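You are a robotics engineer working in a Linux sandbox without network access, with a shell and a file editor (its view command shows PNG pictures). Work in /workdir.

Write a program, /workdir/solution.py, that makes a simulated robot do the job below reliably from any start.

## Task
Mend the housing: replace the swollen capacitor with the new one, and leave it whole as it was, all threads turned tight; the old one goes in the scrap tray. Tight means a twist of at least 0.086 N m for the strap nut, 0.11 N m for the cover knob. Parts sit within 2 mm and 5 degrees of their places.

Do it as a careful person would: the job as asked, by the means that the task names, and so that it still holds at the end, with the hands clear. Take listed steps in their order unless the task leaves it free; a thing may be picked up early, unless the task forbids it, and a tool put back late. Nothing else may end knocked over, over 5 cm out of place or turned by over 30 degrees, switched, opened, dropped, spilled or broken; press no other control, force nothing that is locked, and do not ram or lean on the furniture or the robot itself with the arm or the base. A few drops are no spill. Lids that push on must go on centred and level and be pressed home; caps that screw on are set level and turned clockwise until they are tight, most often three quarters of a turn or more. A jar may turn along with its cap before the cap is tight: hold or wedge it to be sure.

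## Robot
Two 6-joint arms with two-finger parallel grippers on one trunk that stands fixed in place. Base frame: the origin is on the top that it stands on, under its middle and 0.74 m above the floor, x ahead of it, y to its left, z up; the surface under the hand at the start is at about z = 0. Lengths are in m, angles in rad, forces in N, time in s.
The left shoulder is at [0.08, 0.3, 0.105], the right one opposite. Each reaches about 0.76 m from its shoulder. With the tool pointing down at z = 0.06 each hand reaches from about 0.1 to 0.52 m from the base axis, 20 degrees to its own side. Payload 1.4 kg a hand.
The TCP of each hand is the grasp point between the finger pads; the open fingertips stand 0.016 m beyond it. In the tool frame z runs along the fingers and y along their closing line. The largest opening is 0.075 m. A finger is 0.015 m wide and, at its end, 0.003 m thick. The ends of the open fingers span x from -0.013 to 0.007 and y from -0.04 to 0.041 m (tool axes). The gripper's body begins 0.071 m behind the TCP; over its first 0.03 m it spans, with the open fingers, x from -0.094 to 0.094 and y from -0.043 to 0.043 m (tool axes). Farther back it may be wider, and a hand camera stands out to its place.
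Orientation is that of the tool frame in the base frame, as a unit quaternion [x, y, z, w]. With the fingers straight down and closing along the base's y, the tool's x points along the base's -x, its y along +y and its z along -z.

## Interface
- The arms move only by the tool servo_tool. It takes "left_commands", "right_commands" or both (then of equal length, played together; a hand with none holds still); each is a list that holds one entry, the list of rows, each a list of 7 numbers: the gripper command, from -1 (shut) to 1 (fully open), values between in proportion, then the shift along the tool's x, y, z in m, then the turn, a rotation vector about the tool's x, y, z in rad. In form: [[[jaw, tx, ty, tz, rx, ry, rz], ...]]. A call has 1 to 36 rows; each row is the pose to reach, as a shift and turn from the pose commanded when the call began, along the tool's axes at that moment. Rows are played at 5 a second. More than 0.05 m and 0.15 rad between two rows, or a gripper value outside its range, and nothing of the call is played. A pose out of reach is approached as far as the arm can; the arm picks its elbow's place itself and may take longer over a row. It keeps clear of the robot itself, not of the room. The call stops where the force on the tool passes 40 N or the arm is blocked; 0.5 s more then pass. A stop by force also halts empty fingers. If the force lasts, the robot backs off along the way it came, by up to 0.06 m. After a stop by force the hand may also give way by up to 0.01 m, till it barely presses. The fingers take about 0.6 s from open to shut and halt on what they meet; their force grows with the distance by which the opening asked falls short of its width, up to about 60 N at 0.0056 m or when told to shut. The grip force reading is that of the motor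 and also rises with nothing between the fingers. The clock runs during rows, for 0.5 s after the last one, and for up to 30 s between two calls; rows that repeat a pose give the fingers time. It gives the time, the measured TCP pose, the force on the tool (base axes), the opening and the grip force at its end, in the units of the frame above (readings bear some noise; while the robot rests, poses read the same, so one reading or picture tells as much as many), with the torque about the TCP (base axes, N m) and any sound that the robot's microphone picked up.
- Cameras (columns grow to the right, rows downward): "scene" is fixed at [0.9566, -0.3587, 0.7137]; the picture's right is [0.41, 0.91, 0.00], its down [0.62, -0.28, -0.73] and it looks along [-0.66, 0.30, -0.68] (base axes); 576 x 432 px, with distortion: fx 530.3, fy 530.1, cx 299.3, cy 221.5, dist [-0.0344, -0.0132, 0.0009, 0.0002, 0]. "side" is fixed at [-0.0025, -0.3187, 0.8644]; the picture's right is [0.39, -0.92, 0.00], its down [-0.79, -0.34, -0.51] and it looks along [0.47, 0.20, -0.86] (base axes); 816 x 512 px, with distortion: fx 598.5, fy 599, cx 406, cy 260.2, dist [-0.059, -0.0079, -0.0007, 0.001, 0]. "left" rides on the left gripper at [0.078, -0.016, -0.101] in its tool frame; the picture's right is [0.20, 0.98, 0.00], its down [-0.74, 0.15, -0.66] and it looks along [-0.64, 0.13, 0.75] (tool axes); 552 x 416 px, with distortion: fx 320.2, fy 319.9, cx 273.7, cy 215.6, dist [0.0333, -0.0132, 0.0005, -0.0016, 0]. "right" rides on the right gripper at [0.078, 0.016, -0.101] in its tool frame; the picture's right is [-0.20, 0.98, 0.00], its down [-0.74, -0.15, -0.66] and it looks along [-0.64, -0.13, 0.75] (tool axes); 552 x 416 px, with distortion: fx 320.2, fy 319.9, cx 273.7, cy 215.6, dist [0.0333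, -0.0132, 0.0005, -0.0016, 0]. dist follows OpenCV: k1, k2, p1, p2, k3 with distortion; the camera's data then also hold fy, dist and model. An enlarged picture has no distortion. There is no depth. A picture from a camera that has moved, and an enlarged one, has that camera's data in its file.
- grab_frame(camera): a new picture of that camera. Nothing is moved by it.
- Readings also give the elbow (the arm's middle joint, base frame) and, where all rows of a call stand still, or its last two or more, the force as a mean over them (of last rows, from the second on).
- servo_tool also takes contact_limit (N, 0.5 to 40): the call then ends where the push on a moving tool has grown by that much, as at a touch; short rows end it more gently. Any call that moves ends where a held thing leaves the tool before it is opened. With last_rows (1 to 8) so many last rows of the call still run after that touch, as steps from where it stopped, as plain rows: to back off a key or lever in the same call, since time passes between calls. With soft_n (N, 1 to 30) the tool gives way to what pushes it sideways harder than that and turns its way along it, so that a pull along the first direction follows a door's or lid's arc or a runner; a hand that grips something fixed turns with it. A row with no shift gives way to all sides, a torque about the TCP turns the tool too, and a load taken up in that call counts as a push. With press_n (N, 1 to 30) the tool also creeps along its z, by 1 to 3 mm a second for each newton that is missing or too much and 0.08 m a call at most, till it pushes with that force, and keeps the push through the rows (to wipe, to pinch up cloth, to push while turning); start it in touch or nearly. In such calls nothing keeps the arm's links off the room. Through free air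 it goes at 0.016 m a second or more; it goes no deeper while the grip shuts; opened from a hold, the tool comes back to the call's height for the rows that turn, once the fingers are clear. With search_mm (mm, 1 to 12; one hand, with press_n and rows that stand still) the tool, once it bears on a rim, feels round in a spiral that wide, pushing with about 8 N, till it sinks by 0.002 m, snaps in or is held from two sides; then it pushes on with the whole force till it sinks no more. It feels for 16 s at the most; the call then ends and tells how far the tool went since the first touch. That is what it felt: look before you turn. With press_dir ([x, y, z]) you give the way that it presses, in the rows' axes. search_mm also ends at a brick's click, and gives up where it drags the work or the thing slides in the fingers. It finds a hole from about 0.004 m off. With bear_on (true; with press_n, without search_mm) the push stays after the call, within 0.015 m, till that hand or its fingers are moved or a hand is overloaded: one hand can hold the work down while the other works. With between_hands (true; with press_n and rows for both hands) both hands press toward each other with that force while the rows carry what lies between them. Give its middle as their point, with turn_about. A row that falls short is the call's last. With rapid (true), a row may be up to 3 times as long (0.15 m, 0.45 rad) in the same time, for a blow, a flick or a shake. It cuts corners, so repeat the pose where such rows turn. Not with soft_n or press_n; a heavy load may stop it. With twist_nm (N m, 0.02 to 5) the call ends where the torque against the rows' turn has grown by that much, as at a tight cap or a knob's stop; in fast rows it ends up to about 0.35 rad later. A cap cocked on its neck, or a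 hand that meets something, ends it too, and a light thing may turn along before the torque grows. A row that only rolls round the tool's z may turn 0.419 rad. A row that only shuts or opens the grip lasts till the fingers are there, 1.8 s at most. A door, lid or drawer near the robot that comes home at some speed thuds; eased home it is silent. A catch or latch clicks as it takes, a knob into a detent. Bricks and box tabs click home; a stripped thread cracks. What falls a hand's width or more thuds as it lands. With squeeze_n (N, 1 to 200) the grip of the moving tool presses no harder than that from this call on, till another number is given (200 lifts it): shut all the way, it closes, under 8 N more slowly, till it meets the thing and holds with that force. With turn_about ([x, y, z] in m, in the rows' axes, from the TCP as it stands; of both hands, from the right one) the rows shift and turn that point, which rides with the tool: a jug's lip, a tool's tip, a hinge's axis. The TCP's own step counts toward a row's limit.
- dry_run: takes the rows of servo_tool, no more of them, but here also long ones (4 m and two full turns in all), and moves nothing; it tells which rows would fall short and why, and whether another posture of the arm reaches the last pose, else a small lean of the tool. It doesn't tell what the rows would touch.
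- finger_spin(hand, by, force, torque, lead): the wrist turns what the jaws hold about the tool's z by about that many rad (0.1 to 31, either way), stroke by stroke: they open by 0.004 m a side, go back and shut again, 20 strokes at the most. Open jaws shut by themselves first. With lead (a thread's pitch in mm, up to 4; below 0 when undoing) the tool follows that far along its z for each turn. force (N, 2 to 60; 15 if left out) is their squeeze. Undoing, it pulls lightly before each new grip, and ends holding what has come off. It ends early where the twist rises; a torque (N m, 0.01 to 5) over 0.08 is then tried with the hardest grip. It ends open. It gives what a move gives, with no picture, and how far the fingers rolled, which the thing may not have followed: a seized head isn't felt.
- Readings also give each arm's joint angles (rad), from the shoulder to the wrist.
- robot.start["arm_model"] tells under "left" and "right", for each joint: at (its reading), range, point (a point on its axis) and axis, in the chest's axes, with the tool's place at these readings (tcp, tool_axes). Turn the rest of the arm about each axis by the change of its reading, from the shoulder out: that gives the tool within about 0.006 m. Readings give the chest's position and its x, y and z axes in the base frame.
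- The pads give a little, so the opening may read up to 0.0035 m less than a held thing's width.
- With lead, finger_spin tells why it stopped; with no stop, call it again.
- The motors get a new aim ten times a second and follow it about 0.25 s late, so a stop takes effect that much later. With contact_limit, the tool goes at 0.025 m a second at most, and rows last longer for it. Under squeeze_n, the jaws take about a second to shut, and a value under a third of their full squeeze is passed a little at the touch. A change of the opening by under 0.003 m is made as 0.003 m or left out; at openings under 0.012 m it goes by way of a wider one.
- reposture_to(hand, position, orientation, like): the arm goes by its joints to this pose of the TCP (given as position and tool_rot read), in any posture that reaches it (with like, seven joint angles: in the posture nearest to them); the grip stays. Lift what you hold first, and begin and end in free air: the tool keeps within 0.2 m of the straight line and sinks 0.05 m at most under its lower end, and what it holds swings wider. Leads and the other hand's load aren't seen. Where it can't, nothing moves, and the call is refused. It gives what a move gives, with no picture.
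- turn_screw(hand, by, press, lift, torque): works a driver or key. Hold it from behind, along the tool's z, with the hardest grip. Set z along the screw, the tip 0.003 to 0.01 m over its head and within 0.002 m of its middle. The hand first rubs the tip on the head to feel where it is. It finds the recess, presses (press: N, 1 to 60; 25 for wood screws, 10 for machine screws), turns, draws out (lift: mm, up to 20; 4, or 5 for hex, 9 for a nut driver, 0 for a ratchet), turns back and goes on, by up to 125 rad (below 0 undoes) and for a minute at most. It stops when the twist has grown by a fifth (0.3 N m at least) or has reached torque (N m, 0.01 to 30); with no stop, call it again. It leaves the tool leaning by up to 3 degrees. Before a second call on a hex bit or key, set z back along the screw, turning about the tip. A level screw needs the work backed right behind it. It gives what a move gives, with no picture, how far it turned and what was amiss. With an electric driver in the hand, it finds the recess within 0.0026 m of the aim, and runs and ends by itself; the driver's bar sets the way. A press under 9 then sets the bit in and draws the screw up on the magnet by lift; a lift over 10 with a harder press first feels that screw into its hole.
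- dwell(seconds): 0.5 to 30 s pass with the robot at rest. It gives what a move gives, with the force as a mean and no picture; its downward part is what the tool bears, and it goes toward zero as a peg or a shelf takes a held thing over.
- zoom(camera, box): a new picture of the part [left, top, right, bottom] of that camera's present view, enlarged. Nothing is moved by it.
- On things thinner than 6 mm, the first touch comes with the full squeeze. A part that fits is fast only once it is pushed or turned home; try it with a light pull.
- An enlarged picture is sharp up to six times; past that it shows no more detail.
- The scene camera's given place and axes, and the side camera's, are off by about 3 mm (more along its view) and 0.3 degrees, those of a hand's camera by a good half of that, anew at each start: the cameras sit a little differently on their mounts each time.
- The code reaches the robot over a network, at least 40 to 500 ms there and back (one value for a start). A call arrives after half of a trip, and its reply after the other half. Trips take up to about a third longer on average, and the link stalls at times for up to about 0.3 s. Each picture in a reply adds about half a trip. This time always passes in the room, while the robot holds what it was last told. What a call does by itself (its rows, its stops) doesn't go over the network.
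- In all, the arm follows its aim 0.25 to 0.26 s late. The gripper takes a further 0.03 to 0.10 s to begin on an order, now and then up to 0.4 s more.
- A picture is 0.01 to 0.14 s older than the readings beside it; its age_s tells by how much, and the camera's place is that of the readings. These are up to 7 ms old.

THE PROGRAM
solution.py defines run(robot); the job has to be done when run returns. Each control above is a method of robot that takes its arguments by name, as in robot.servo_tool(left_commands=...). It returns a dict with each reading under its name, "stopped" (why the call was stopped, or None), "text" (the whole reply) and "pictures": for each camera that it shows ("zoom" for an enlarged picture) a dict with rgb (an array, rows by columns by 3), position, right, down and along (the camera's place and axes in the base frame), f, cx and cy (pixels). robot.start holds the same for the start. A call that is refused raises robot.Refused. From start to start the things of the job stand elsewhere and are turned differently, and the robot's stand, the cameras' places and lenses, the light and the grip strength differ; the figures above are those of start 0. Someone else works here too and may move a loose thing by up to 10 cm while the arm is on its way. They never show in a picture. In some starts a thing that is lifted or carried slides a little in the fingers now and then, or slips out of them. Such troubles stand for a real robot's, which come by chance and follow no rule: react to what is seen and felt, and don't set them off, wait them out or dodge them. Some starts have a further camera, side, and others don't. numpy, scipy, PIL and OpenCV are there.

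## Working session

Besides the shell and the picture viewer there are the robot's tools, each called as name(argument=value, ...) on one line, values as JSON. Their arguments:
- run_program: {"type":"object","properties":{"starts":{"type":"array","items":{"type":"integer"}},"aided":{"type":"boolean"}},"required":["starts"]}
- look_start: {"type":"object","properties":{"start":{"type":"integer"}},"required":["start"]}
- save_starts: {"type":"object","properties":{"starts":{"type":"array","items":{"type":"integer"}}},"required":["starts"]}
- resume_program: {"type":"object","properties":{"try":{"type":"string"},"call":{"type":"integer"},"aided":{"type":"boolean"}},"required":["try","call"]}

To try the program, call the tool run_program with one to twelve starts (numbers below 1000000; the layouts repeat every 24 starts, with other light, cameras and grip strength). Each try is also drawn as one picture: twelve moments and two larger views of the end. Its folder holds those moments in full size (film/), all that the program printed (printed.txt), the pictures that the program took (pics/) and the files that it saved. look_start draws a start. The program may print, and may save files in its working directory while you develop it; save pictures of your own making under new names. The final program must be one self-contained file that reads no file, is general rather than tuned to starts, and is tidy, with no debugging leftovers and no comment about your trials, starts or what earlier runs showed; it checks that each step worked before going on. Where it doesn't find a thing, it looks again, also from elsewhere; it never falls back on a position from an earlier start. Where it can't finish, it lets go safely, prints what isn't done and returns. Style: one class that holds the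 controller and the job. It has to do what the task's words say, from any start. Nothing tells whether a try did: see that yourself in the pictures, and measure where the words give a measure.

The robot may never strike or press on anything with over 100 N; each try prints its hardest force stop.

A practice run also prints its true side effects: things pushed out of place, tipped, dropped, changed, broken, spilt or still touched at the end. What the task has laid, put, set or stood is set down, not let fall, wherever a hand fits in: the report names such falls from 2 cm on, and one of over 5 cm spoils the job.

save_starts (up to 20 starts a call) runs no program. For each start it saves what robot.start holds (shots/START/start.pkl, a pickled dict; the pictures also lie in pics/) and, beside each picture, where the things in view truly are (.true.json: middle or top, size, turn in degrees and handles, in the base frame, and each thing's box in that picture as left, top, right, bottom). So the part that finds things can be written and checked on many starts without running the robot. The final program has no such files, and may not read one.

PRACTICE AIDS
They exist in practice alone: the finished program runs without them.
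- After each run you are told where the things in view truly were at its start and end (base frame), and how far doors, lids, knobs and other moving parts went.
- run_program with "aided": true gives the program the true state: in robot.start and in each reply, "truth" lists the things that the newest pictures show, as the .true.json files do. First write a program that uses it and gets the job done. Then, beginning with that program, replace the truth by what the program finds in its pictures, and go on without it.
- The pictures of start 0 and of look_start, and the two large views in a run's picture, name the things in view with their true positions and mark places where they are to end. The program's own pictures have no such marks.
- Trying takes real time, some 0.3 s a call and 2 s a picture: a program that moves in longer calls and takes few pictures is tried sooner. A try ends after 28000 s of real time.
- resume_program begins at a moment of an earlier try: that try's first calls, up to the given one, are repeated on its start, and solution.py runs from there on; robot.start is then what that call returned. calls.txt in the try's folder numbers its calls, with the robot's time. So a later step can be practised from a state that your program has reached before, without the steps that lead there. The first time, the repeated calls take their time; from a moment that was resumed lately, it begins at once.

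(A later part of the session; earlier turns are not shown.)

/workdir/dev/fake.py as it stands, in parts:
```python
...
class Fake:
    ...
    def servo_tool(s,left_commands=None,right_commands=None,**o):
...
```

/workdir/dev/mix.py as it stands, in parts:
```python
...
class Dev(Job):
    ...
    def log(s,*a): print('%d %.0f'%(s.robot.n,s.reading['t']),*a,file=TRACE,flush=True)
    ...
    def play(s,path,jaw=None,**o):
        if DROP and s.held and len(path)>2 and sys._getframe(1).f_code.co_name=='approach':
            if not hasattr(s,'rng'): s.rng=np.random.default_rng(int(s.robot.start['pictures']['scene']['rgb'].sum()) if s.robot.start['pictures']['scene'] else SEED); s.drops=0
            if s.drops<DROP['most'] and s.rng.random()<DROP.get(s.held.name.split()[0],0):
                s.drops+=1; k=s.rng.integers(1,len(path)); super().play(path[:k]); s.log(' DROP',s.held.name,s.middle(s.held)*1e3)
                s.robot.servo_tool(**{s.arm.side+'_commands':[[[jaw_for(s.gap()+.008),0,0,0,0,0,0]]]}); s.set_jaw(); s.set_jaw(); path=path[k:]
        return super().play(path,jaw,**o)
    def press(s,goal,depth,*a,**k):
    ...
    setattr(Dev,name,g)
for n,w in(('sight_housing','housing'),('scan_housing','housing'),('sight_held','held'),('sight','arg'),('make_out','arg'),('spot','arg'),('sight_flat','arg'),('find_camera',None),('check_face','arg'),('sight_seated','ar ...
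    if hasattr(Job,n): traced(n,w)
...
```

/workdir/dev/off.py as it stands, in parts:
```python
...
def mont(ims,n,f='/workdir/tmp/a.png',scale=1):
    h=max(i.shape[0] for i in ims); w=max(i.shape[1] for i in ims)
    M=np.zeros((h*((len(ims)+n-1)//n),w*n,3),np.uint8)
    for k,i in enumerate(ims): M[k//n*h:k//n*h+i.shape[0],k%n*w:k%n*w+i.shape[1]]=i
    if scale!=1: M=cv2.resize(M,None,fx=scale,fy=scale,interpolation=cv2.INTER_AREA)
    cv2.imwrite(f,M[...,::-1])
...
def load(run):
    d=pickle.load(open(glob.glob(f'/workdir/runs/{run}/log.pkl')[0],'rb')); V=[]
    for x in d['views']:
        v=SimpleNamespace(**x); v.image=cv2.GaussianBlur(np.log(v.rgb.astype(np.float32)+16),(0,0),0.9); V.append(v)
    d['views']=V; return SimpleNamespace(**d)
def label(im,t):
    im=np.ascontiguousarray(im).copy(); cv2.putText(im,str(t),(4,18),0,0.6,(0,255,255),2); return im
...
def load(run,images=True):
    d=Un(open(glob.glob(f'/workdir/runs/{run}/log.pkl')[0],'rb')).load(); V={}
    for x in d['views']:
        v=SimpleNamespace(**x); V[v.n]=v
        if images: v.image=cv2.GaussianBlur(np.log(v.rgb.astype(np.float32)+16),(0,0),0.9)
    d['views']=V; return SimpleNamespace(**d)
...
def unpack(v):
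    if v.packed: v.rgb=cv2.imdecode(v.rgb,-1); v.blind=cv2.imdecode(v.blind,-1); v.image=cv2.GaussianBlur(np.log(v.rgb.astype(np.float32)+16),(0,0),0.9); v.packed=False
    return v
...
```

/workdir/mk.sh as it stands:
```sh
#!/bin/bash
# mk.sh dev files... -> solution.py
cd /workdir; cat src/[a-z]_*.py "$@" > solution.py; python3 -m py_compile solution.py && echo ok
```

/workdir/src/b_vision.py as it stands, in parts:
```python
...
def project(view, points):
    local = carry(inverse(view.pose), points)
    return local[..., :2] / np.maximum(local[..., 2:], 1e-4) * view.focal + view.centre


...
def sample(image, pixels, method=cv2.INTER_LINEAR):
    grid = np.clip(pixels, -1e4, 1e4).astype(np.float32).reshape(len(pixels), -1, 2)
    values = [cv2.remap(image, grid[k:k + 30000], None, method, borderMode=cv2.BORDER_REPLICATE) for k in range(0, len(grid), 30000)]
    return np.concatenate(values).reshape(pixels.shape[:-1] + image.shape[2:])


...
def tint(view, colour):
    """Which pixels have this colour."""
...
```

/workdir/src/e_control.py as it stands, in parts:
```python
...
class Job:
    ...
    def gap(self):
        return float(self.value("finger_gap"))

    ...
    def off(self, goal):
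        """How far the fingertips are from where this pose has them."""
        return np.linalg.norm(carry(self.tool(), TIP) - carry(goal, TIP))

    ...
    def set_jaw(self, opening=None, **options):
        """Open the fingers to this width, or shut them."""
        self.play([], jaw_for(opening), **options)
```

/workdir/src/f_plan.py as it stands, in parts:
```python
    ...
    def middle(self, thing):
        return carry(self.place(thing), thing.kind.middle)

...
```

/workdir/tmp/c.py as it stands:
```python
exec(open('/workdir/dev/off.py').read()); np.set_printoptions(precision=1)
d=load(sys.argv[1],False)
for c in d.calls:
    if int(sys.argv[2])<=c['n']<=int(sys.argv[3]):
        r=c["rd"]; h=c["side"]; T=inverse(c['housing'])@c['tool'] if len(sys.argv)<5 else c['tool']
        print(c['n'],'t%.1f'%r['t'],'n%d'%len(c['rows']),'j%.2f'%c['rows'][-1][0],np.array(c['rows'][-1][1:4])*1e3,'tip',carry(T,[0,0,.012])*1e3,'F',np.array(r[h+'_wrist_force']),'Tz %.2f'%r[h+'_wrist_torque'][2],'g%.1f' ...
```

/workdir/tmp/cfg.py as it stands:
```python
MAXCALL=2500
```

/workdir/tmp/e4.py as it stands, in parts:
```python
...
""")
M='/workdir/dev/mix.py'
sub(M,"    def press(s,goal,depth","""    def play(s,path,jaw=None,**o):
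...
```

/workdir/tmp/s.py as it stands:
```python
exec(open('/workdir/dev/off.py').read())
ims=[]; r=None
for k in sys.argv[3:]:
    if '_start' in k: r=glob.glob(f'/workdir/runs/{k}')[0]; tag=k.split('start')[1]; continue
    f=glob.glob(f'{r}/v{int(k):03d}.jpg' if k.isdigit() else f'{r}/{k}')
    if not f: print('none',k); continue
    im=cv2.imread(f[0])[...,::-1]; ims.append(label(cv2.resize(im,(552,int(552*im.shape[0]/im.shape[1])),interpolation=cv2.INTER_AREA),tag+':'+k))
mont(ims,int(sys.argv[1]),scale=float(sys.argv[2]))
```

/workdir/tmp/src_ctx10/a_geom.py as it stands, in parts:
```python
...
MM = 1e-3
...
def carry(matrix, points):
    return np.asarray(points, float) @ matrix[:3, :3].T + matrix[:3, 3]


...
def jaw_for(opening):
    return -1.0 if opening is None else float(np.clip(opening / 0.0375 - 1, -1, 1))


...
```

```bash
cd /workdir; grep -n -B6 -A22 "cut short" runs/046_start129/trace.txt | sed 's/  */ /g' | cut -c1-150 | head -60; grep -B3 -A25 "slipped" runs/046_start131/trace.txt | sed 's/  */ /g' | cut -c1-150
```

```text
182-305 620 release old capacitor table [648. 48.2 6.8] tilt 41
183-311 628 == STEP 11 fit the new capacitor real 404
184-315 634 sight new capacitor d[ 0.5 1.2 -3. ] r[ 0. 0. -0.4] sup 1.00 n102 v46 err[ -9. -14. -0.]
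185-317 636 sight new capacitor d[ 0.2 0.1 -0.2] r[ 0. 0. -0.] sup 1.00 n102 v47 err[ -9. -14. -0.]
186-321 640 grasp new capacitor lean 6 r 359
187-322 643 call stopped in row 1 (left hand): the held thing left the tool; the comman F [-0.5 -0.3 0.5]
188:322 643 !! Mishap a move was cut short: stopped in row 1 (left hand): the held thing left the tool; the comm @ put_on>fetch>pick>grasp>grasp>set_j
189-326 647 sight False new capacitor d[0. 0. 0.] r[0. 0. 0.] sup 0.50 n114 v48 err[-18. -7. -2.] tilt 0/40
190-326 647 !! Mishap the new capacitor is not where it was @ put_on>fetch>pick
191-332 655 make_out new capacitor d[31. -8.9 5.6] r[ -5.5 -64.6 -7.4] sup 0.67 n102 v51 err[ -3. -13. -7.] tilt 65/40
192-332 655 spot new capacitor d[31. -8.9 5.6] r[ -5.5 -64.6 -7.4] err[ -3. -13. -7.] tilt 65/40
193-335 663 sight new capacitor d[-3.1 -4. 5.2] r[-2.6 6. 2.1] sup 0.74 n102 v52 err[ -6. -17. -1.] tilt 59/40
194-337 666 sight new capacitor d[0.2 2.7 2.7] r[ 2. -4.4 3. ] sup 0.74 n102 v53 err[ -6. -16. 1.] tilt 63/40
195-341 672 grasp new capacitor lean 28 r 362
196-342 674 gap 19.1/20.0
197-344 676 sight_held new capacitor d[-1.9 6.5 -5. ] r[-8.8 6.5 -5.5] sup 0.87 n54 v54
198-346 679 sight_held new capacitor d[ 0.7 0.6 -1.3] r[-1.3 0.1 -0.4] sup 0.82 n38 v55
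199-348 683 press 4 -> 6.3 off [7.8 1.5] F [-0.9 0.4 3.7] <genexpr>
200-348 683 release new capacitor table [434.5 312.7 25.3] tilt 81
201-352 687 sight new capacitor d[ -0.6 1.9 -11. ] r[-0.6 3.9 0.6] sup 0.87 n90 v56 err[ -5. -12. -1.] tilt 78/0
202-355 690 sight new capacitor d[-23.3 2.2 -16.1] r[25.4 73.4 -8.7] sup 1.00 n109 v57 err[-10. -14. -2.]
203-355 690 !! Mishap the new capacitor lies otherwise than it seemed @ put_on>fetch>stand_up>pick
204-359 698 sight new capacitor d[2.2 0.2 2.4] r[ 0. 0. -0.2] sup 1.00 n102 v58 err[ -8. -14. 0.]
205-361 699 sight new capacitor d[ 0.1 0.3 -0.1] r[ 0. 0. -0.] sup 1.00 n102 v59 err[ -8. -14. 0.]
206-365 704 grasp new capacitor lean 6 r 353
207-366 706 gap 37.3/37.5
208-370 710 sight_held new capacitor d[ 0.8 0.7 -0.9] r[-0.1 -0. 0.5] sup 0.88 n73 v61
209-370 710 sight_housing housing d[0.3 0. 0. ] r[ 0. 0. -0.] err[-13. -12. -1.] mis 6
210-375 717 press 7 -> 3.5 off [-0.4 -1. ] F [-1.4 1.7 9.6] plug_in
450 769 grasp nut 2 lean 7 r 405
451 771 gap 16.1/17.0
452 773 range lean 0.12 span 3.14
454 779 !! Mishap the nut 2 slipped out of the fingers @ put_on>start_thread>seat>travel>approach>play>play>command>command
459 783 make_out False nut 2 d[0. 0. 0.] r[0. 0. 0.] sup 0.65 n18 v70 err[ 43. -27. 0.]
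462 786 make_out False nut 2 d[0. 0. 0.] r[0. 0. 0.] sup 0.40 n98 v72 err[ 43. -27. 0.]
462 786 spot False nut 2 d[0. 0. 0.] r[0. 0. 0.] err[ 43. -27. 0.]
468 791 make_out nut 2 d[-87.1 16.2 0.8] r[0. 0. 0.] sup 0.89 n98 v75 err[5. 9. 1.]
468 791 spot nut 2 d[-87.1 16.2 0.8] r[0. 0. 0.] err[5. 9. 1.]
468 791 check_face nut 2 d[0. 0. 0.] r[0. 0. 0.] err[5. 9. 1.]
468 791 range lean 0.12 span 3.14
471 804 sight nut 2 d[ 1.8 -5.1 -1.4] r[ 0. 0. -0.] sup 0.81 n96 v76 err[ 7. 4. -1.]
473 806 sight nut 2 d[ 0.6 0.4 -1.7] r[ 0. 0. -0.1] sup 0.86 n96 v77 err[ 8. 4. -2.]
477 811 grasp nut 2 lean 0 r 371
478 813 gap 17.2/17.0
480 814 sight_held nut 2 d[-0.3 0.4 -0.7] r[-0. 1.1 0. ] sup 0.90 n50 v78
482 823 sight_held nut 2 d[ 0.2 -0.1 -0.1] r[-0. -0.8 0. ] sup 0.91 n47 v79
484 826 press 4 -> -2.1 off [-0.1 1.7] F [ 0.7 -1.4 4.7] <genexpr>
485 827 press 9 -> -2.6 off [0.1 1.7] F [-0.8 -0.3 7.1] <genexpr>
485 827 release nut 2 table [160.2 77.1 -2.6] tilt 0
489 831 sight nut 2 d[-1. 3.2 1.7] r[0. 0. 0.] sup 0.88 n97 v80 err[12. 3. -1.]
491 834 sight nut 2 d[0.2 0.7 0.1] r[ 0. 0. -0.] sup 0.83 n96 v81 err[12. 4. -1.]
492 834 check_face nut 2 d[0.2 0.7 0.1] r[ 0. 0. -0.] err[12. 4. -1.]
492 834 range lean 0.12 span 3.14
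495 838 sight nut 2 d[-0.5 -0.6 0.6] r[ 0. 0. -0.] sup 0.81 n97 v83 err[12. 3. -0.]
497 840 sight nut 2 d[ 0.2 0.3 -0.1] r[ 0. 0. -0.] sup 0.83 n97 v84 err[12. 4. -0.]
501 845 grasp nut 2 lean 7 r 238
502 847 gap 16.2/17.0
503 848 range lean 0.12 span 3.14
```

```bash
cd /workdir; python3 tmp/c.py 046_start129 316 323 w; python3 tmp/s.py 4 0.7 046_start129 46 47 48 51; grep -n "slip\|left the tool" runs/043_start129/*.txt | cut -c1-200 | head; sed -n '320,324p' runs/046_start129/calls.txt | cut -c1-250
```

```text
316 t635.7 n4 j0.24 [ 5.1  2.9 30.1] tip [415.4 302.4  50.4] F [-1.3 -0.4  0.3] Tz 0.05 g46.2 L [-3.1  6.5 -1.  -5.5  2.   1.1] 
318 t637.5 n3 j0.24 [ 1.3  1.6 21.5] tip [418.8 302.9  29.9] F [-0.4 -0.2 -0.6] Tz 0.04 g46.2 L [ 1.1  6.5  2.7 -0.9  2.   4. ] 
319 t638.5 n1 j0.24 [-2.   1.8 -3.5] tip [418.3 302.9  29.5] F [-0.6 -0.2 -0.1] Tz -0.02 g46.2 L [ 3.5  3.5 -9.   4.6  1.6  4. ] 
320 t639.4 n1 j0.24 [-1.1  1.4 -3.1] tip [418.  302.6  30.3] F [ 0.3 -0.3 -0.1] Tz -0.03 g46.2 L [ 1.1 -1.8 -9.   2.6 -0.9 -3.9] 
321 t640.4 n1 j0.24 [-0.7  1.7 -1.3] tip [418.6 301.7  30.6] F [-3.4  0.2 -0.8] Tz 0.01 g46.2 L [ 1.9 -5.3 -7.9 -1.4  1.6 -4. ] 
322 t643.0 n1 j-1.00 [0. 0. 0.] tip [423.8 306.   51.8] F [-0.5 -0.3  0.5] Tz 0.03 g0.0 L [0. 0. 0. 0. 0. 0.] s
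323 t644.4 n3 j-1.00 [ -2.4   1.3 -28.3] tip [423.5 305.8  75.3] F [-0.1 -0.5 -0.6] Tz 0.01 g0.0 L [ 0.8 -2.1 -9.   5.5  1.5 -0.9] 
runs/043_start129/printed.txt:1:Trying again: the new capacitor slipped out of the fingers.
runs/043_start129/printed.txt:2:Trying again: the cover slipped out of the fingers.
runs/043_start129/printed.txt:3:Trying again: a move was cut short: stopped in row 1 (left hand): the held thing left the tool; the commanded pose is now the measured one.
runs/043_start129/printed.txt:4:Trying again: a move was cut short: stopped in row 1 (left hand): the held thing left the tool; the commanded pose is now the measured one.
320 639.4 s servo_tool
321 640.4 s servo_tool
322 643.0 s servo_tool
323 644.4 s servo_tool
324 645.8 s servo_tool
```

View /workdir/tmp/a.png

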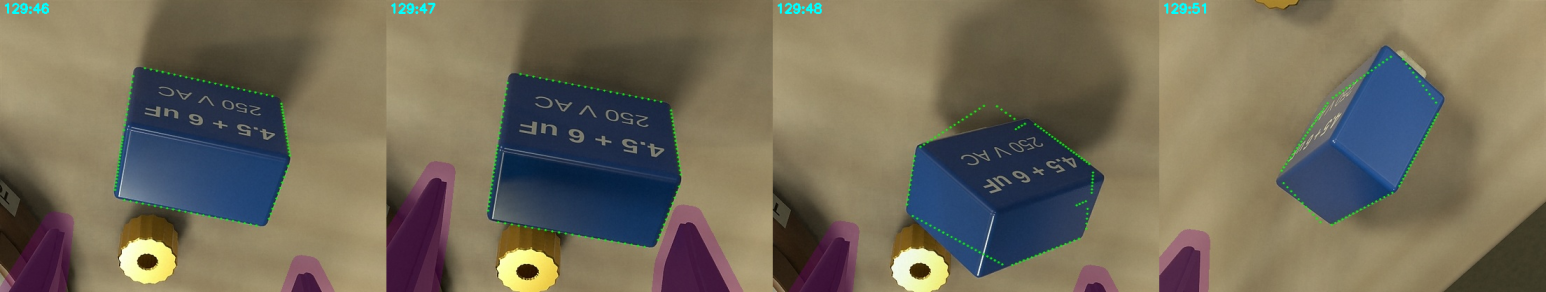

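```bash
cd /workdir; python3 - <<'E'
s=open('dev/mix.py').read()
a=s.index("        if DROP and s.held and len(path)>2"); b=s.index("        return super().play(path,jaw,**o)")
s=s[:a]+'''        who=sys._getframe(1).f_code.co_name; who='lift' if who=='draw_back' and sys._getframe(3).f_code.co_name=='draw_out' else 'seat' if who=='slide' and sys._getframe(2).f_code.co_name=='seat' else who
        if DROP and s.held and len(path)>1+(who=='approach') and who in('approach','lift','seat'):
            if not hasattr(s,'rng'): s.rng=np.random.default_rng(int(s.robot.start['pictures']['scene']['rgb'].sum())+SEED if s.robot.start['pictures']['scene'] else SEED); s.drops=0
            if s.drops<DROP['most'] and s.rng.random()<DROP.get(s.held.name.split()[0],0)*DROP.get(who,1):
                s.drops+=1; k=s.rng.integers(1,len(path)); super().play(path[:k]); s.log(' DROP',who,s.held.name,s.middle(s.held)*1e3)
                s.robot.servo_tool(**{s.arm.side+'_commands':[[[jaw_for(s.gap()+.008),0,0,0,0,0,0]]]}); s.set_jaw(); s.set_jaw(); path=path[k:]
'''+s[b:]
s=s.replace("('check_face','arg'),","('check_face','arg'),('check_seat','arg'),")
open('dev/mix.py','w').write(s)
E
echo "MAXCALL=1800; DROP=dict(nut=.15,knob=.2,strap=.2,new=.1,old=.25,cover=.45,lift=.7,seat=.3,most=3)" > tmp/cfg.py; ./mk.sh dev/mix.py tmp/cfg.py
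```

```text
ok
```

run_program(starts=[0,1,2,4,8,11], aided=true)

```text
start 0: the program ran to its end; ended at 855 s after 425 calls; force stops 0; side effects: none; picture: runs/047_start0/film.png
truly, at the start (base frame, m): brown switch housing middle [0.392, -0.092, 0.049], turned -34.0 degrees; housing cover middle [0.392, -0.092, 0.052], turned -34.0 degrees; new capacitor middle [0.641, -0.089, 0.021], turned -41.0 degrees; cover knob middle [0.392, -0.092, 0.097], turned -34.0 degrees; scrap top [0.198, -0.075, 0.004], turned 10.0 degrees; switch housing leaflet middle [0.487, 0.143, 0.133], turned -5.0 degrees; scrap tray middle [0.198, -0.075, 0.015], turned 10.0 degrees; spares board middle [0.686, -0.095, 0.01], turned 22.0 degrees
truly, at the end (base frame, m): brown switch housing middle [0.392, -0.092, 0.049], turned -34.0 degrees; capacitor strap middle [0.313, -0.113, 0.007], turned -80.0 degrees; housing cover middle [0.301, -0.232, 0.036], turned -52.0 degrees; new capacitor middle [0.374, -0.118, 0.037], turned -34.0 degrees; strap nut middle [0.298, -0.025, 0.006], turned -64.0 degrees; strap nut middle [0.429, -0.265, 0.006], turned -109.0 degrees; cover knob middle [0.431, -0.181, 0.009], turned 46.0 degrees; swollen capacitor middle [0.195, -0.076, 0.023], turned -29.0 degrees; scrap top [0.198, -0.075, 0.004], turned 10.0 degrees; switch housing leaflet middle [0.487, 0.143, 0.133], turned -5.0 degrees; scrap tray middle [0.198, -0.075, 0.015], turned 10.0 degrees
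Trying again: the knob is not in its place.
Trying again: the cover slipped out of the fingers.
Trying again: the cover has dropped back onto its seat.
Trying again: the strap slipped out of the fingers.
Stopped: the strap cannot be found. Not done: fit the strap; fit the nut 2; fit the nut 1; fit the cover; fit the knob; clear the hands.

start 1: the program ran to its end; ended at 1629 s after 839 calls; force stops 0; side effects: none; picture: runs/047_start1/film.png
truly, at the start (base frame, m): brown switch housing middle [0.389, 0.142, 0.049], turned 165.0 degrees; housing cover middle [0.389, 0.142, 0.052], turned 165.0 degrees; new capacitor middle [0.177, 0.089, 0.021], turned 120.0 degrees; cover knob middle [0.389, 0.142, 0.097], turned 165.0 degrees; scrap top [0.641, 0.111, 0.004], turned 171.0 degrees; switch housing leaflet middle [0.493, -0.099, 0.133], turned 179.0 degrees; scrap tray middle [0.641, 0.111, 0.015], turned 171.0 degrees; spares board middle [0.187, 0.046, 0.01], turned -158.0 degrees
truly, at the end (base frame, m): brown switch housing middle [0.39, 0.142, 0.049], turned 165.0 degrees; capacitor strap middle [0.398, 0.173, 0.062], turned 165.0 degrees; housing cover middle [0.389, 0.143, 0.052], turned 174.0 degrees; new capacitor middle [0.398, 0.172, 0.037], turned -15.0 degrees; strap nut middle [0.428, 0.164, 0.064], turned -61.0 degrees; cover knob middle [0.39, 0.142, 0.097], turned -87.0 degrees; swollen capacitor middle [0.65, 0.11, 0.014], turned 161.0 degrees; scrap top [0.641, 0.111, 0.004], turned 171.0 degrees; switch housing leaflet middle [0.493, -0.099, 0.133], turned 179.0 degrees; spares board middle [0.187, 0.046, 0.01], turned -158.0 degrees; scrap tray middle [0.641, 0.111, 0.015], turned 171.0 degrees
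Trying again: the cover slipped out of the fingers.
Trying again: the cover slipped out of the fingers.
Trying again: the old capacitor slipped out of the fingers.
Trying again: the old capacitor is not where it was.
The capacitor is replaced and the housing is closed and tight.

start 2: the program ran to its end; ended at 277 s after 171 calls; force stops 0; side effects: none; picture: runs/047_start2/film.png
truly, at the start (base frame, m): brown switch housing middle [0.352, -0.219, 0.049], turned 27.0 degrees; housing cover middle [0.352, -0.219, 0.052], turned 27.0 degrees; new capacitor middle [0.666, -0.16, 0.017], turned -8.0 degrees; cover knob middle [0.352, -0.219, 0.097], turned 27.0 degrees; scrap top [0.151, -0.096, 0.004], turned -16.0 degrees; switch housing leaflet middle [0.492, 0.151, 0.133], turned 2.0 degrees; scrap tray middle [0.151, -0.096, 0.015], turned -16.0 degrees; spares board middle [0.71, -0.092, 0.01], turned -7.0 degrees
truly, at the end (base frame, m): brown switch housing middle [0.352, -0.219, 0.049], turned 27.0 degrees; housing cover middle [0.352, -0.219, 0.052], turned 27.0 degrees; new capacitor middle [0.427, -0.308, 0.019], turned -166.0 degrees; cover knob middle [0.328, -0.208, 0.085], turned 176.0 degrees; scrap top [0.151, -0.096, 0.004], turned -16.0 degrees; switch housing leaflet middle [0.492, 0.151, 0.133], turned 2.0 degrees; scrap tray middle [0.151, -0.096, 0.015], turned -16.0 degrees
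Trying again: the knob slipped out of the fingers.
Stopped: the knob cannot be found. Not done: take the knob off; take the cover off; take the nut 1 off; take the nut 2 off; take the strap off; put the old capacitor in the tray; fit the new capacitor; fit the strap; fit the nut 2; fit the nut 1; fit the cover; fit the knob; clear the hands.

start 4: the program ran to its end; ended at 1351 s after 782 calls; force stops 0; side effects: none; picture: runs/047_start4/film.png
truly, at the start (base frame, m): brown switch housing middle [0.337, 0.157, 0.049], turned -173.0 degrees; housing cover middle [0.337, 0.157, 0.052], turned -173.0 degrees; new capacitor middle [0.192, 0.096, 0.021], turned -38.0 degrees; cover knob middle [0.337, 0.157, 0.097], turned -173.0 degrees; scrap top [0.648, 0.101, 0.004], turned -180.0 degrees; switch housing leaflet middle [0.464, -0.147, 0.133], turned 168.0 degrees; spares board middle [0.147, 0.115, 0.01], turned -168.0 degrees; scrap tray middle [0.648, 0.101, 0.015], turned -180.0 degrees
truly, at the end (base frame, m): brown switch housing middle [0.336, 0.157, 0.049], turned -172.0 degrees; capacitor strap middle [0.331, 0.189, 0.062], turned -172.0 degrees; housing cover middle [0.336, 0.158, 0.052], turned 176.0 degrees; new capacitor middle [0.332, 0.188, 0.037], turned -172.0 degrees; strap nut middle [0.301, 0.184, 0.064], turned -7.0 degrees; cover knob middle [0.336, 0.157, 0.097], turned -60.0 degrees; swollen capacitor middle [0.611, 0.104, 0.014], turned -102.0 degrees; scrap top [0.648, 0.101, 0.004], turned -180.0 degrees; switch housing leaflet middle [0.464, -0.147, 0.133], turned 168.0 degrees; spares board middle [0.147, 0.115, 0.01], turned -168.0 degrees; scrap tray middle [0.648, 0.101, 0.015], turned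 -180.0 degrees
Trying again: the nut 2 slipped out of the fingers.
Trying again: the nut 2 slipped out of the fingers.
Trying again: the nut 2 slipped out of the fingers.
The capacitor is replaced and the housing is closed and tight.

start 8: the program ran to its end; ended at 1172 s after 658 calls; force stops 0; side effects: none; picture: runs/047_start8/film.png
truly, at the start (base frame, m): brown switch housing middle [0.205, 0.049, 0.049], turned 166.0 degrees; housing cover middle [0.205, 0.049, 0.052], turned 166.0 degrees; new capacitor middle [-0.107, 0.168, 0.023], turned 86.0 degrees; cover knob middle [0.205, 0.049, 0.097], turned 166.0 degrees; scrap top [0.261, -0.209, 0.004], turned 122.0 degrees; scrap tray middle [0.261, -0.209, 0.015], turned 122.0 degrees; rotor ring middle [0.216, -0.386, -0.19], turned 135.0 degrees; motor cover board middle [0.134, -0.304, -0.198], turned 135.0 degrees
truly, at the end (base frame, m): brown switch housing middle [0.205, 0.049, 0.049], turned 166.0 degrees; housing cover middle [0.205, 0.049, 0.052], turned 167.0 degrees; new capacitor middle [0.213, 0.079, 0.037], turned 166.0 degrees; cover knob middle [0.205, 0.049, 0.097], turned -54.0 degrees; swollen capacitor middle [0.254, -0.191, 0.014], turned -158.0 degrees; scrap top [0.261, -0.209, 0.004], turned 122.0 degrees; scrap tray middle [0.261, -0.209, 0.015], turned 122.0 degrees; spares board middle [-0.143, 0.166, 0.01], turned 107.0 degrees; switch housing leaflet middle [-0.185, -0.096, 0.133], turned 140.0 degrees
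Trying again: the fingers missed the new capacitor.
Trying again: the cover slipped out of the fingers.
Trying again: the cover has dropped back onto its seat.
Trying again: the strap slipped out of the fingers.
Trying again: the strap is not where it was.
Trying again: the knob slipped out of the fingers.
The capacitor is replaced and the housing is closed and tight.

start 11: the program ran to its end; ended at 1317 s after 675 calls; force stops 0; side effects: sw worn was dropped, not set down; picture: runs/047_start11/film.png
truly, at the start (base frame, m): brown switch housing middle [0.22, -0.014, 0.049], turned -82.0 degrees; housing cover middle [0.22, -0.014, 0.052], turned -82.0 degrees; new capacitor middle [0.278, -0.196, 0.021], turned 25.0 degrees; cover knob middle [0.22, -0.014, 0.097], turned -82.0 degrees; scrap top [0.248, 0.389, 0.004], turned -89.0 degrees; scrap tray middle [0.248, 0.389, 0.015], turned -89.0 degrees; spares board middle [0.232, -0.196, 0.01], turned -93.0 degrees; switch housing leaflet middle [0.445, 0.042, 0.133], turned -85.0 degrees; teal t-shirt middle [0.26, -0.621, 0.002], its own corners (two of the hem, then the upper outer ends) [[0.078, -0.881, 0.002], [0.442, -0.881, 0.003], [0.534, -0.494, 0.003], [-0.014, -0.494, 0.003]], the middle of its top edge [0.26, -0.397, 0.002], 100% lying open
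truly, at the end (base frame, m): brown switch housing middle [0.219, -0.014, 0.049], turned -82.0 degrees; capacitor strap middle [0.188, -0.017, 0.062], turned -83.0 degrees; housing cover middle [0.219, -0.013, 0.052], turned -82.0 degrees; new capacitor middle [0.188, -0.018, 0.037], turned -83.0 degrees; strap nut middle [0.184, 0.013, 0.064], turned 60.0 degrees; strap nut middle [0.193, -0.049, 0.064], turned 51.0 degrees; cover knob middle [0.219, -0.014, 0.097], turned 75.0 degrees; swollen capacitor middle [0.229, 0.407, 0.023], turned -59.0 degrees; scrap top [0.248, 0.389, 0.004], turned -89.0 degrees; switch housing leaflet middle [0.445, 0.042, 0.133], turned -85.0 degrees; spares board middle [0.232, -0.196, 0.01], turned -93.0 degrees; scrap tray middle [0.248, 0.389, 0.015], turned -89.0 degrees; teal t-shirt middle [0.26, -0.621, 0.002], its own corners (two of the hem, then the upper outer ends) [[0.078, -0.881, 0.002], [0.442, -0.881, 0.003], [0.534, -0.494, 0.003], [-0.014, -0.494, 0.003]], the middle of its top edge [0.26, -0.397, 0.002], 100% lying open
Trying again: the old capacitor slipped out of the fingers.
Trying again: the strap slipped out of the fingers.
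Trying again: the cover is not where it was.
The capacitor is replaced and the housing is closed and tight.
```

```bash
cd /workdir; for s in 0 2; do grep -A60 "DROP.*\(strap\|knob\)" runs/047_start$s/trace.txt | grep -v -E "stroke|back|spot" | tail -32 | sed 's/  */ /g' | cut -c1-130; echo; done; grep -B6 "knob is not in its" runs/047_start0/trace.txt | cut -c1-140
```

```text
393 798 DROP approach strap [296.1 -94.6 103. ]
395 801 !! Mishap the strap slipped out of the fingers @ put_on>fit>seat>travel>approach>play>set_jaw>play>play>command>command
397 804 check_seat strap d[0. 0. 0.] r[0. 0. 0.] err[-19. 16. -0.] tilt 0/180
409 822 sight_flat board d[-1.3 -3. 0. ] r[ 0. 0. -1.7] sup 0.80 n254 v85 err[-9. -5. 0.]
423 850 !! Unfinished the strap cannot be found @ put_on>fetch>stand_up>locate
425 855 == END

122 217 DROP approach knob [ 318.9 -212.1 126.4]
124 220 !! Mishap the knob slipped out of the fingers @ take_off>park>set_down>approach>play>set_jaw>play>play>command>command
125 221 check_seat knob d[0. 0. 0.] r[0. 0. 0.] err[-10. -5. -76.]
130 232 make_out False knob d[0. 0. 0.] r[0. 0. 0.] sup 0.45 n74 v24 err[-10. -5. -76.]
133 234 make_out False knob d[0. 0. 0.] r[0. 0. 0.] sup 0.30 n72 v26 err[-10. -5. -76.]
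134 234 make_out False knob d[0. 0. 0.] r[0. 0. 0.] sup 0.29 n73 v27 err[-10. -5. -76.]
151 256 make_out False knob d[0. 0. 0.] r[0. 0. 0.] sup 0.24 n73 v33 err[-10. -5. -76.]
152 256 make_out False knob d[0. 0. 0.] r[0. 0. 0.] sup 0.44 n73 v34 err[-10. -5. -76.]
153 256 make_out False knob d[0. 0. 0.] r[0. 0. 0.] sup 0.52 n97 v35 err[-10. -5. -76.]
160 264 make_out False knob d[0. 0. 0.] r[0. 0. 0.] sup 0.51 n70 v39 err[-10. -5. -76.]
161 264 make_out False knob d[0. 0. 0.] r[0. 0. 0.] sup 0.26 n74 v40 err[-10. -5. -76.]
164 266 make_out False knob d[0. 0. 0.] r[0. 0. 0.] sup 0.20 n74 v42 err[-10. -5. -76.]
169 274 make_out False knob d[0. 0. 0.] r[0. 0. 0.] sup 0.48 n98 v45 err[-10. -5. -76.]
169 274 !! Unfinished the knob cannot be found @ take_off>stand_up>locate
171 277 == END

83 194   stroke 3.33 pull 6 raised 7.3 d[ 2.1 -1.2  3. ] gap 24.5 Tz -0.04 
84 198   back -3.33 pull 0 raised 7.5 d[0.3 1.  0.3] gap 34.4 Tz 0.04 
86 205   stroke 3.32 pull 6 raised 7.5 d[ 1.7 -1.8  7.9] gap 0.0 Tz -0.01 
86 205    MISS gap 0.0/24.0
89 208   sight_housing  housing d[ 0. -0.  0.] r[0. 0. 0.] sup 0.95 n116 v17 err[-9. -4. -1.] mis 0
90 208   sight_seated raised knob d[  0.  -0. -88.] r[0. 0. 0.] sup 0.24 n73 v18 err[-38.  41. -76.] tilt 0/180
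90 208 !! Mishap the knob is not in its place @ take_off>unscrew>missed>missed>sight_seated
```

```bash
cd /workdir; sed -n '/STEP 5 /,/MISS/p' runs/047_start0/trace.txt | grep -E "stroke|MISS" | sed 's/  */ /g' | tail -7; python3 tmp/c.py 047_start0 82 86; cat runs/04[0167]*/trace.txt | grep -E "stroke .* pull 6" | sed -E 's/.*raised ([0-9.]+) d\[ *([^ ]+) +([^ ]+) +([^] ]+) *\] gap ([0-9.]+).*/\5 \4/' | awk '{k=($1>20)?"knob":"nut"; b=int($2+10.5)-10; h[k" "b]++} END{for(x in h) print x,h[x]}' | sort -k1,1 -k2,2n | tr '\n' ';'; python3 tmp/s.py 4 0.7 047_start2 24 26 33 35 047_start0 17 18; ls runs/047_start0/pics | tail -30 | tr '\n' ' '
```

```text
70 155 stroke 3.33 pull 6 raised 4.6 d[-0.9 2. 0.8] gap 23.9 Tz -0.03 
73 164 stroke 3.33 pull 6 raised 5.3 d[-1.3 2. -0.5] gap 24.4 Tz -0.02 
77 175 stroke 3.33 pull 6 raised 6.0 d[-0.7 1.8 -0. ] gap 24.4 Tz -0.05 
80 185 stroke 3.33 pull 6 raised 6.6 d[-0.6 1.4 -0.4] gap 23.9 Tz -0.04 
83 194 stroke 3.33 pull 6 raised 7.3 d[ 2.1 -1.2 3. ] gap 24.5 Tz -0.04 
86 205 stroke 3.32 pull 6 raised 7.5 d[ 1.7 -1.8 7.9] gap 0.0 Tz -0.01 
86 205 MISS gap 0.0/24.0
82 t189.5 n1 j-0.09 [-1.1 -1.6 -0.1] tip [  0.7  -0.6 101.5] F [3.6 3.8 1.9] Tz -0.05 g33.9 L [-1.3 -6.5  1.7  1.6 -2.  -4. ] 
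83 t194.2 n16 j-1.00 [ 0.4  4.8 -6.6] tip [  2.1  -1.2 106.8] F [-1.  -0.1 -1.3] Tz -0.04 g24.5 L [  4.   -2.1 -11.   11.3  -4.1  -1.7] rs
84 t198.2 n14 j-0.09 [1.5 3.3 5.9] tip [  0.3   1.  104.3] F [-3.6 -3.5 -2.8] Tz 0.04 g34.4 L [-2.2 -0.4  2.4 -2.2 -0.   2. ] r
85 t199.3 n1 j-0.09 [-1.1 -1.6 -0.1] tip [  1.5  -0.8 102.7] F [3.2 2.8 1.9] Tz -0.01 g34.4 L [ 0.4 -6.5  9.  -5.5 -1.9 -2.8] 
86 t205.2 n16 j-1.00 [ 0.2  4.  -7.5] tip [  1.7  -1.8 111.9] F [-2.3 -2.1 -1.8] Tz -0.01 g0.0 L [  3.6   5.1  -2.    2.6  -5.9 -12.4] rs
knob -2 2;knob -1 17;knob 0 42;knob 1 55;knob 2 10;knob 3 2;knob 4 4;knob 5 12;knob 6 6;knob 7 3;knob 8 1;nut -2 8;nut -1 37;nut 0 84;nut 1 100;nut 2 20;nut 3 7;nut 4 3;nut 5 8;nut 6 14;nut 7 15;nut 8 7;nut 9 2;449_right.json 449_right.png 450_scene.json 450_scene.png 451_side.json 451_side.png 453_right.json 453_right.png 455_right.json 455_right.png 456_scene.json 456_scene.png 457_side.json 457_side.png 459_right.json 459_right.png 461_right.json 461_right.png 463_right.json 463_right.png 465_right.json 465_right.png 467_right.json 467_right.png 469_right.json 469_right.png 471_right.json 471_right.png 473_right.json 473_right.png 
```

View /workdir/tmp/a.png

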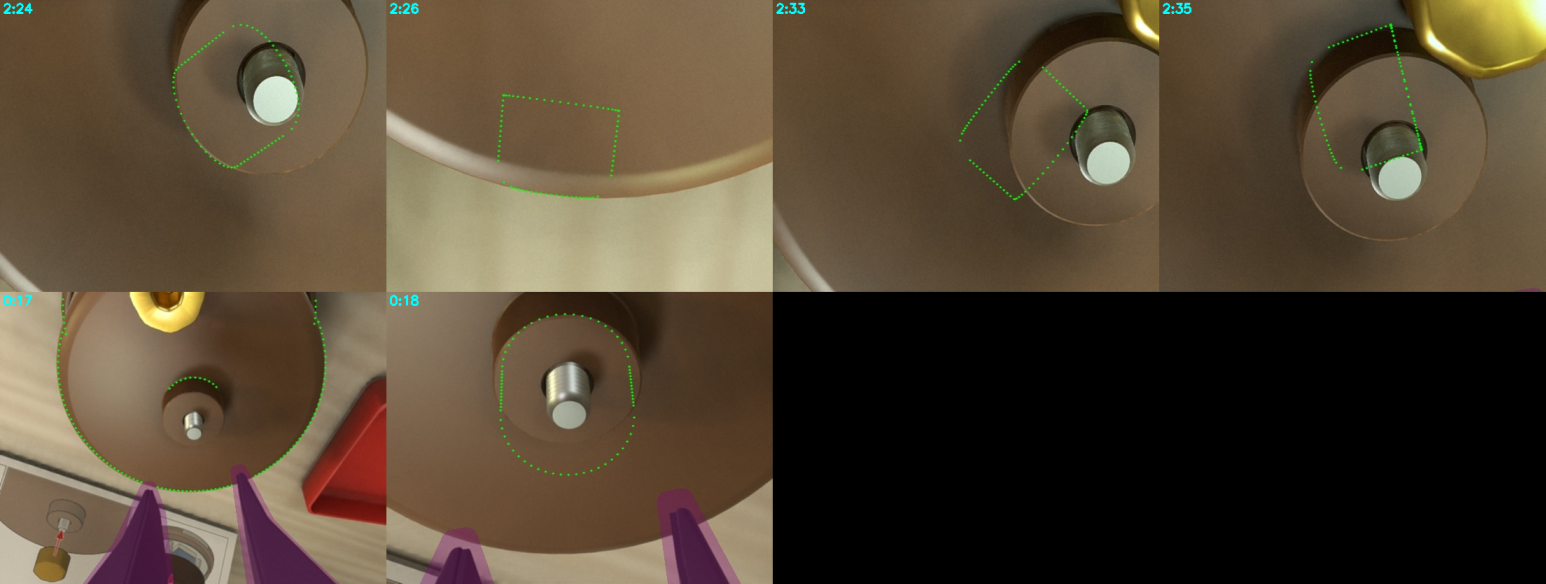

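```bash
cd /workdir; sed -n '/^def tint/,/^def pattern_scores/p' src/b_vision.py; sed -n '/^def grounded/,/^def /p' src/a_geom.py src/b_vision.py src/c_world.py | head -20; cat > tmp/w.py <<'E'
exec(open('/workdir/dev/off.py').read())
ims=[]
for k in sys.argv[3:]:
    if '_start' in k: d=load(k,False); tag=k.split('start')[1]; continue
    ims.append(label(unpack(d.views[int(k)]).rgb,tag+':'+k))
mont(ims,int(sys.argv[1]),scale=float(sys.argv[2]))
E
python3 tmp/w.py 4 0.7 047_start2 22 23 25 32 047_start0 81 82 83 84
```

```text
def tint(view, colour):
    """Which pixels have this colour."""
    if not hasattr(view, "tones"):
        tones = np.dstack([view.image[..., ::2] - view.image[..., 1:2], view.image.mean(-1)])
        wood = tones[(np.abs(tones[..., :2] - WOOD) < (0.08, 0.1)).all(-1) & (tones[..., 2] > 4.3)]
        wood = wood[wood[:, 2] >= np.percentile(wood[:, 2], 40)] if len(wood) > 5000 else np.array([[*WOOD, 5.1]])
        view.tones = tones - np.median(wood, axis=0)
    low, high = np.array(COLOURS[colour]).T
    return ((view.tones > low) & (view.tones < high)).all(-1).astype(np.float32)


def spot_values(view, values, points, offsets):
    """The values at these offsets (m) across the line of sight from each point; 0 where they are not seen."""
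    depth = carry(inverse(view.pose), points)[:, 2].clip(0.01)
    pixels = project(view, points)[:, None] + offsets * (view.focal[0] / depth)[:, None, None]
    seen = in_sight(view, pixels, 1) & (depth > 0.05)[:, None]
    return sample(values, pixels) * seen


def blob_scores(view, colour, points, inner, outer):
    """How well a patch of this colour, between the two radii in size, fits round each point."""
    circle = np.array([level(angle)[:2] for angle in np.arange(12) * np.pi / 6])
    offsets = np.vstack([circle[::2] * 0.45 * inner, circle * inner, circle * outer])
    values = cv2.blur(tint(view, colour), (3, 3)) - 0.15
    return spot_values(view, values, points, offsets) @ np.r_[[1 / 18] * 18, [-1 / 12] * 12]


def peaks(points, scores, apart, least, count):
    """The indices of the best scores whose points lie this far apart."""
    scores, found = scores.copy(), []
    while len(found) < count and scores.max() > least:
        found.append(scores.argmax())
        scores[np.linalg.norm(points[:, :2] - points[found[-1], :2], axis=1) < apart] = -np.inf
    return found


def lattice(centre, reach, step):
    steps = np.arange(-reach, reach + step / 2, step)
    return np.stack(np.meshgrid(steps + centre[0], steps + centre[1], [0.0], indexing="ij"), -1).reshape(-1, 3)


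def pattern_scores(view, marks, weights, points, yaws):
def grounded(points, solids):
    """Points of the table, raised onto those solids over them that are low enough to lie on."""
    heights = np.zeros(len(points))
    for solid in solids:
        top = solid[0][2, 3] + solid[1][-1] / 2
        if top < 0.016:
            heights = np.maximum(heights, top * (distances(points + (top - MM) * EZ, solid) < 0))
    return points + heights[:, None] * EZ


MAST = [drum(0, 0, 47, 0, 90), (pose((-0.075, 0, 0.34), rot(-EY * 0.26)), np.array([0.032, 0.6]))]
LINK = 0.05  # radius of the arm's links
FINGER = [(15.9, -6, 2.5), (-15.5, -32, 8), (-38, -55, 17), (-49, -96, 22), (-66, -96, 22)]  # z, back edge and thickness in mm


def finger_solids(gap):
```

View /workdir/tmp/a.png

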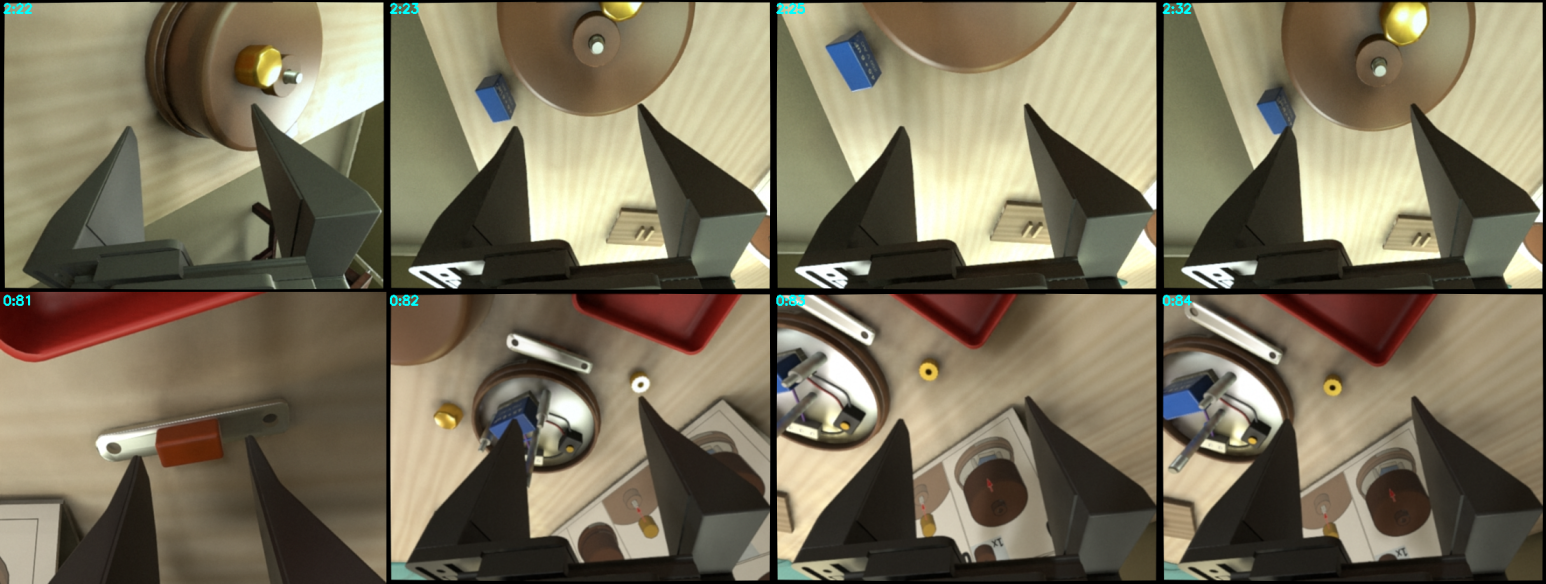

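```bash
cd /workdir; grep -n -A12 "^COLOURS\|^WOOD" src/b_vision.py | head -16; sed -n '/^def recognise/,/^def tint/p' src/b_vision.py | head -40; cat > tmp/k2.py <<'E'
exec(open('/workdir/dev/off.py').read())
ims=[]
for run in sorted(glob.glob('/workdir/runs/04[01267]*')):
    if not glob.glob(run+'/log.pkl'): continue
    d=load(run.split('/')[-1],False)
    for s in [s for s in d.sights if s.name=='strap' and s.fn in('sight','make_out') and s.after[2,2]>.99][:1]:
        v=unpack(d.views[s.v]); tint(v,'red')
        P=np.array([[x,y,2.4] for x in (-26,-22,-18,18,22,26) for y in (-3,0,3)])*MM
        t=sample(v.tones,project(v,carry(s.after,P)))
        print(run[-9:],np.percentile(t,[15,50,85],axis=0).T.round(2).tolist())
E
python3 tmp/k2.py | head -32
```

```text
261:WOOD = np.array([0.11, -0.25])
262:COLOURS = {"wood": ((-0.045, 0.07), (-0.1, 0.07), (-0.38, 0.6)), "board": ((0.015, 0.1), (-0.13, -0.01), (-0.7, 0.1)),
263-           "brown": ((0.1, 0.35), (-0.27, 0.06), (-1.4, 0.1)), "brass": ((-0.2, 0.5), (-3, -0.28), (-3, 1)),
264-           "red": ((0.38, 3), (-0.7, 0.3), (-3, 1)), "blue": ((-3, -0.1), (0.3, 3), (-3, 1)),
265-           "soot": ((-0.2, 0.35), (-0.3, 0.3), (-3, -0.8))}
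266-
267-
268-def tint(view, colour):
269-    """Which pixels have this colour."""
270-    if not hasattr(view, "tones"):
271-        tones = np.dstack([view.image[..., ::2] - view.image[..., 1:2], view.image.mean(-1)])
272-        wood = tones[(np.abs(tones[..., :2] - WOOD) < (0.08, 0.1)).all(-1) & (tones[..., 2] > 4.3)]
273-        wood = wood[wood[:, 2] >= np.percentile(wood[:, 2], 40)] if len(wood) > 5000 else np.array([[*WOOD, 5.1]])
274-        view.tones = tones - np.median(wood, axis=0)
def recognise(view, shape, places, reach, spread, reaches, most=6):
    """The best fit of a shape that lies about as in one of these places; no more than most of them are tried in full."""
    slid = sorted((slide_shape(view, shape, place, reach, 8) + (place[2, 3],) for place in places), key=lambda entry: -entry[1])
    fits = []
    for place, _, height in slid[:most]:
        place = pose(back_project(view, project(view, place[:3, 3]), height), place[:3, :3])
        fits.append(fit_shape([view], shape, place, spread, reaches))
        if len(fits) >= 6 and max(fit.support for fit in fits) > 0.9:
            break
    return max(fits, key=lambda fit: fit.count * (fit.support - 0.6) if fit.support > 0.6 else fit.support - 0.6)


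def scan(view, shape, place, reach):
    """The best fit of a large round thing that stands anywhere within reach of this place."""
    places = [shifted(place, point) for point in lattice(CENTRE, reach, 0.04)]
    return recognise(view, shape, places, 0.03, np.r_[0.02, 0.02, 0.003, 1e-3, 1e-3, 1e-3], np.array([8, 5, 3, 2, 1.5]) * MM)


# Ranges of log(red / green), log(blue / green) and log brightness, all relative to the table's wood.
WOOD = np.array([0.11, -0.25])
COLOURS = {"wood": ((-0.045, 0.07), (-0.1, 0.07), (-0.38, 0.6)), "board": ((0.015, 0.1), (-0.13, -0.01), (-0.7, 0.1)),
           "brown": ((0.1, 0.35), (-0.27, 0.06), (-1.4, 0.1)), "brass": ((-0.2, 0.5), (-3, -0.28), (-3, 1)),
           "red": ((0.38, 3), (-0.7, 0.3), (-3, 1)), "blue": ((-3, -0.1), (0.3, 3), (-3, 1)),
           "soot": ((-0.2, 0.35), (-0.3, 0.3), (-3, -0.8))}


def tint(view, colour):
_start104 [[-0.08, -0.07, -0.05], [-0.06, -0.0, 0.03], [-0.62, -0.57, -0.51]]
_start109 [[-0.06, -0.02, -0.02], [-0.09, -0.01, 0.07], [-1.02, -0.83, -0.53]]
_start115 [[-0.08, -0.05, -0.04], [0.02, 0.05, 0.09], [-0.37, -0.2, -0.1]]
_start116 [[-0.09, -0.07, -0.05], [0.05, 0.07, 0.08], [-0.51, -0.32, -0.04]]
_start119 [[-0.08, -0.07, -0.06], [-0.03, 0.05, 0.11], [-0.53, -0.15, 0.15]]
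0_start73 [[-0.07, -0.06, -0.04], [0.01, 0.05, 0.09], [-0.83, -0.75, -0.65]]
_start103 [[-0.08, -0.08, -0.07], [0.02, 0.05, 0.07], [-0.32, -0.18, 0.02]]
_start121 [[-0.06, -0.05, -0.04], [0.01, 0.04, 0.07], [-0.68, -0.62, -0.58]]
_start122 [[-0.05, -0.04, -0.04], [-0.03, 0.01, 0.09], [-0.5, -0.39, -0.07]]
_start123 [[-0.12, -0.09, -0.05], [0.03, 0.09, 0.26], [-0.59, -0.05, 0.51]]
_start124 [[-0.12, -0.1, -0.08], [0.04, 0.06, 0.14], [-0.33, 0.01, 0.48]]
_start125 [[-0.07, -0.06, -0.05], [-0.02, 0.03, 0.07], [-0.81, -0.57, -0.31]]
_start126 [[-0.06, -0.05, -0.04], [0.03, 0.05, 0.08], [-0.39, -0.3, -0.06]]
_start127 [[-0.01, 0.01, 0.02], [-0.01, -0.0, 0.01], [-0.1, -0.08, -0.05]]
_start128 [[-0.08, -0.06, -0.02], [-0.01, 0.03, 0.08], [-0.79, -0.53, -0.19]]
1_start99 [[-0.09, -0.07, -0.06], [-0.01, 0.03, 0.06], [-0.67, -0.46, -0.12]]
42_start0 [[-0.11, -0.07, -0.03], [-0.02, 0.03, 0.14], [-0.79, -0.21, 0.65]]
42_start1 [[-0.88, -0.4, 0.02], [-0.04, 0.37, 0.76], [-0.57, -0.34, -0.09]]
2_start11 [[-0.07, -0.07, -0.05], [0.07, 0.09, 0.11], [-0.42, -0.11, 0.24]]
42_start3 [[-0.06, -0.05, -0.05], [0.0, 0.03, 0.04], [-0.62, -0.43, -0.34]]
42_start4 [[-0.1, -0.07, -0.06], [0.06, 0.08, 0.1], [-0.1, 0.06, 0.23]]
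42_start6 [[-0.16, -0.15, -0.11], [0.05, 0.07, 0.12], [-0.28, 0.09, 0.44]]
42_start8 [[-0.06, -0.05, -0.02], [-0.02, 0.03, 0.07], [-0.89, -0.67, -0.38]]
_start129 [[-0.07, -0.06, -0.04], [0.0, 0.04, 0.08], [-0.75, -0.49, -0.19]]
_start131 [[-0.12, -0.1, -0.08], [0.08, 0.16, 0.24], [0.11, 0.32, 0.43]]
_start132 [[-0.11, -0.09, -0.08], [0.04, 0.06, 0.17], [-0.33, 0.11, 0.51]]
47_start0 [[-0.11, -0.08, -0.03], [-0.02, 0.03, 0.12], [-0.76, -0.21, 0.63]]
47_start1 [[-0.06, -0.06, -0.04], [-0.01, 0.04, 0.08], [-0.76, -0.67, -0.6]]
7_start11 [[-0.07, -0.06, -0.05], [0.06, 0.09, 0.11], [-0.47, -0.15, 0.19]]
47_start4 [[-0.06, -0.04, -0.04], [-0.08, 0.0, 0.07], [-0.93, -0.81, -0.64]]
47_start8 [[-0.08, -0.06, -0.03], [0.08, 0.09, 0.1], [-0.06, 0.1, 0.19]]
```

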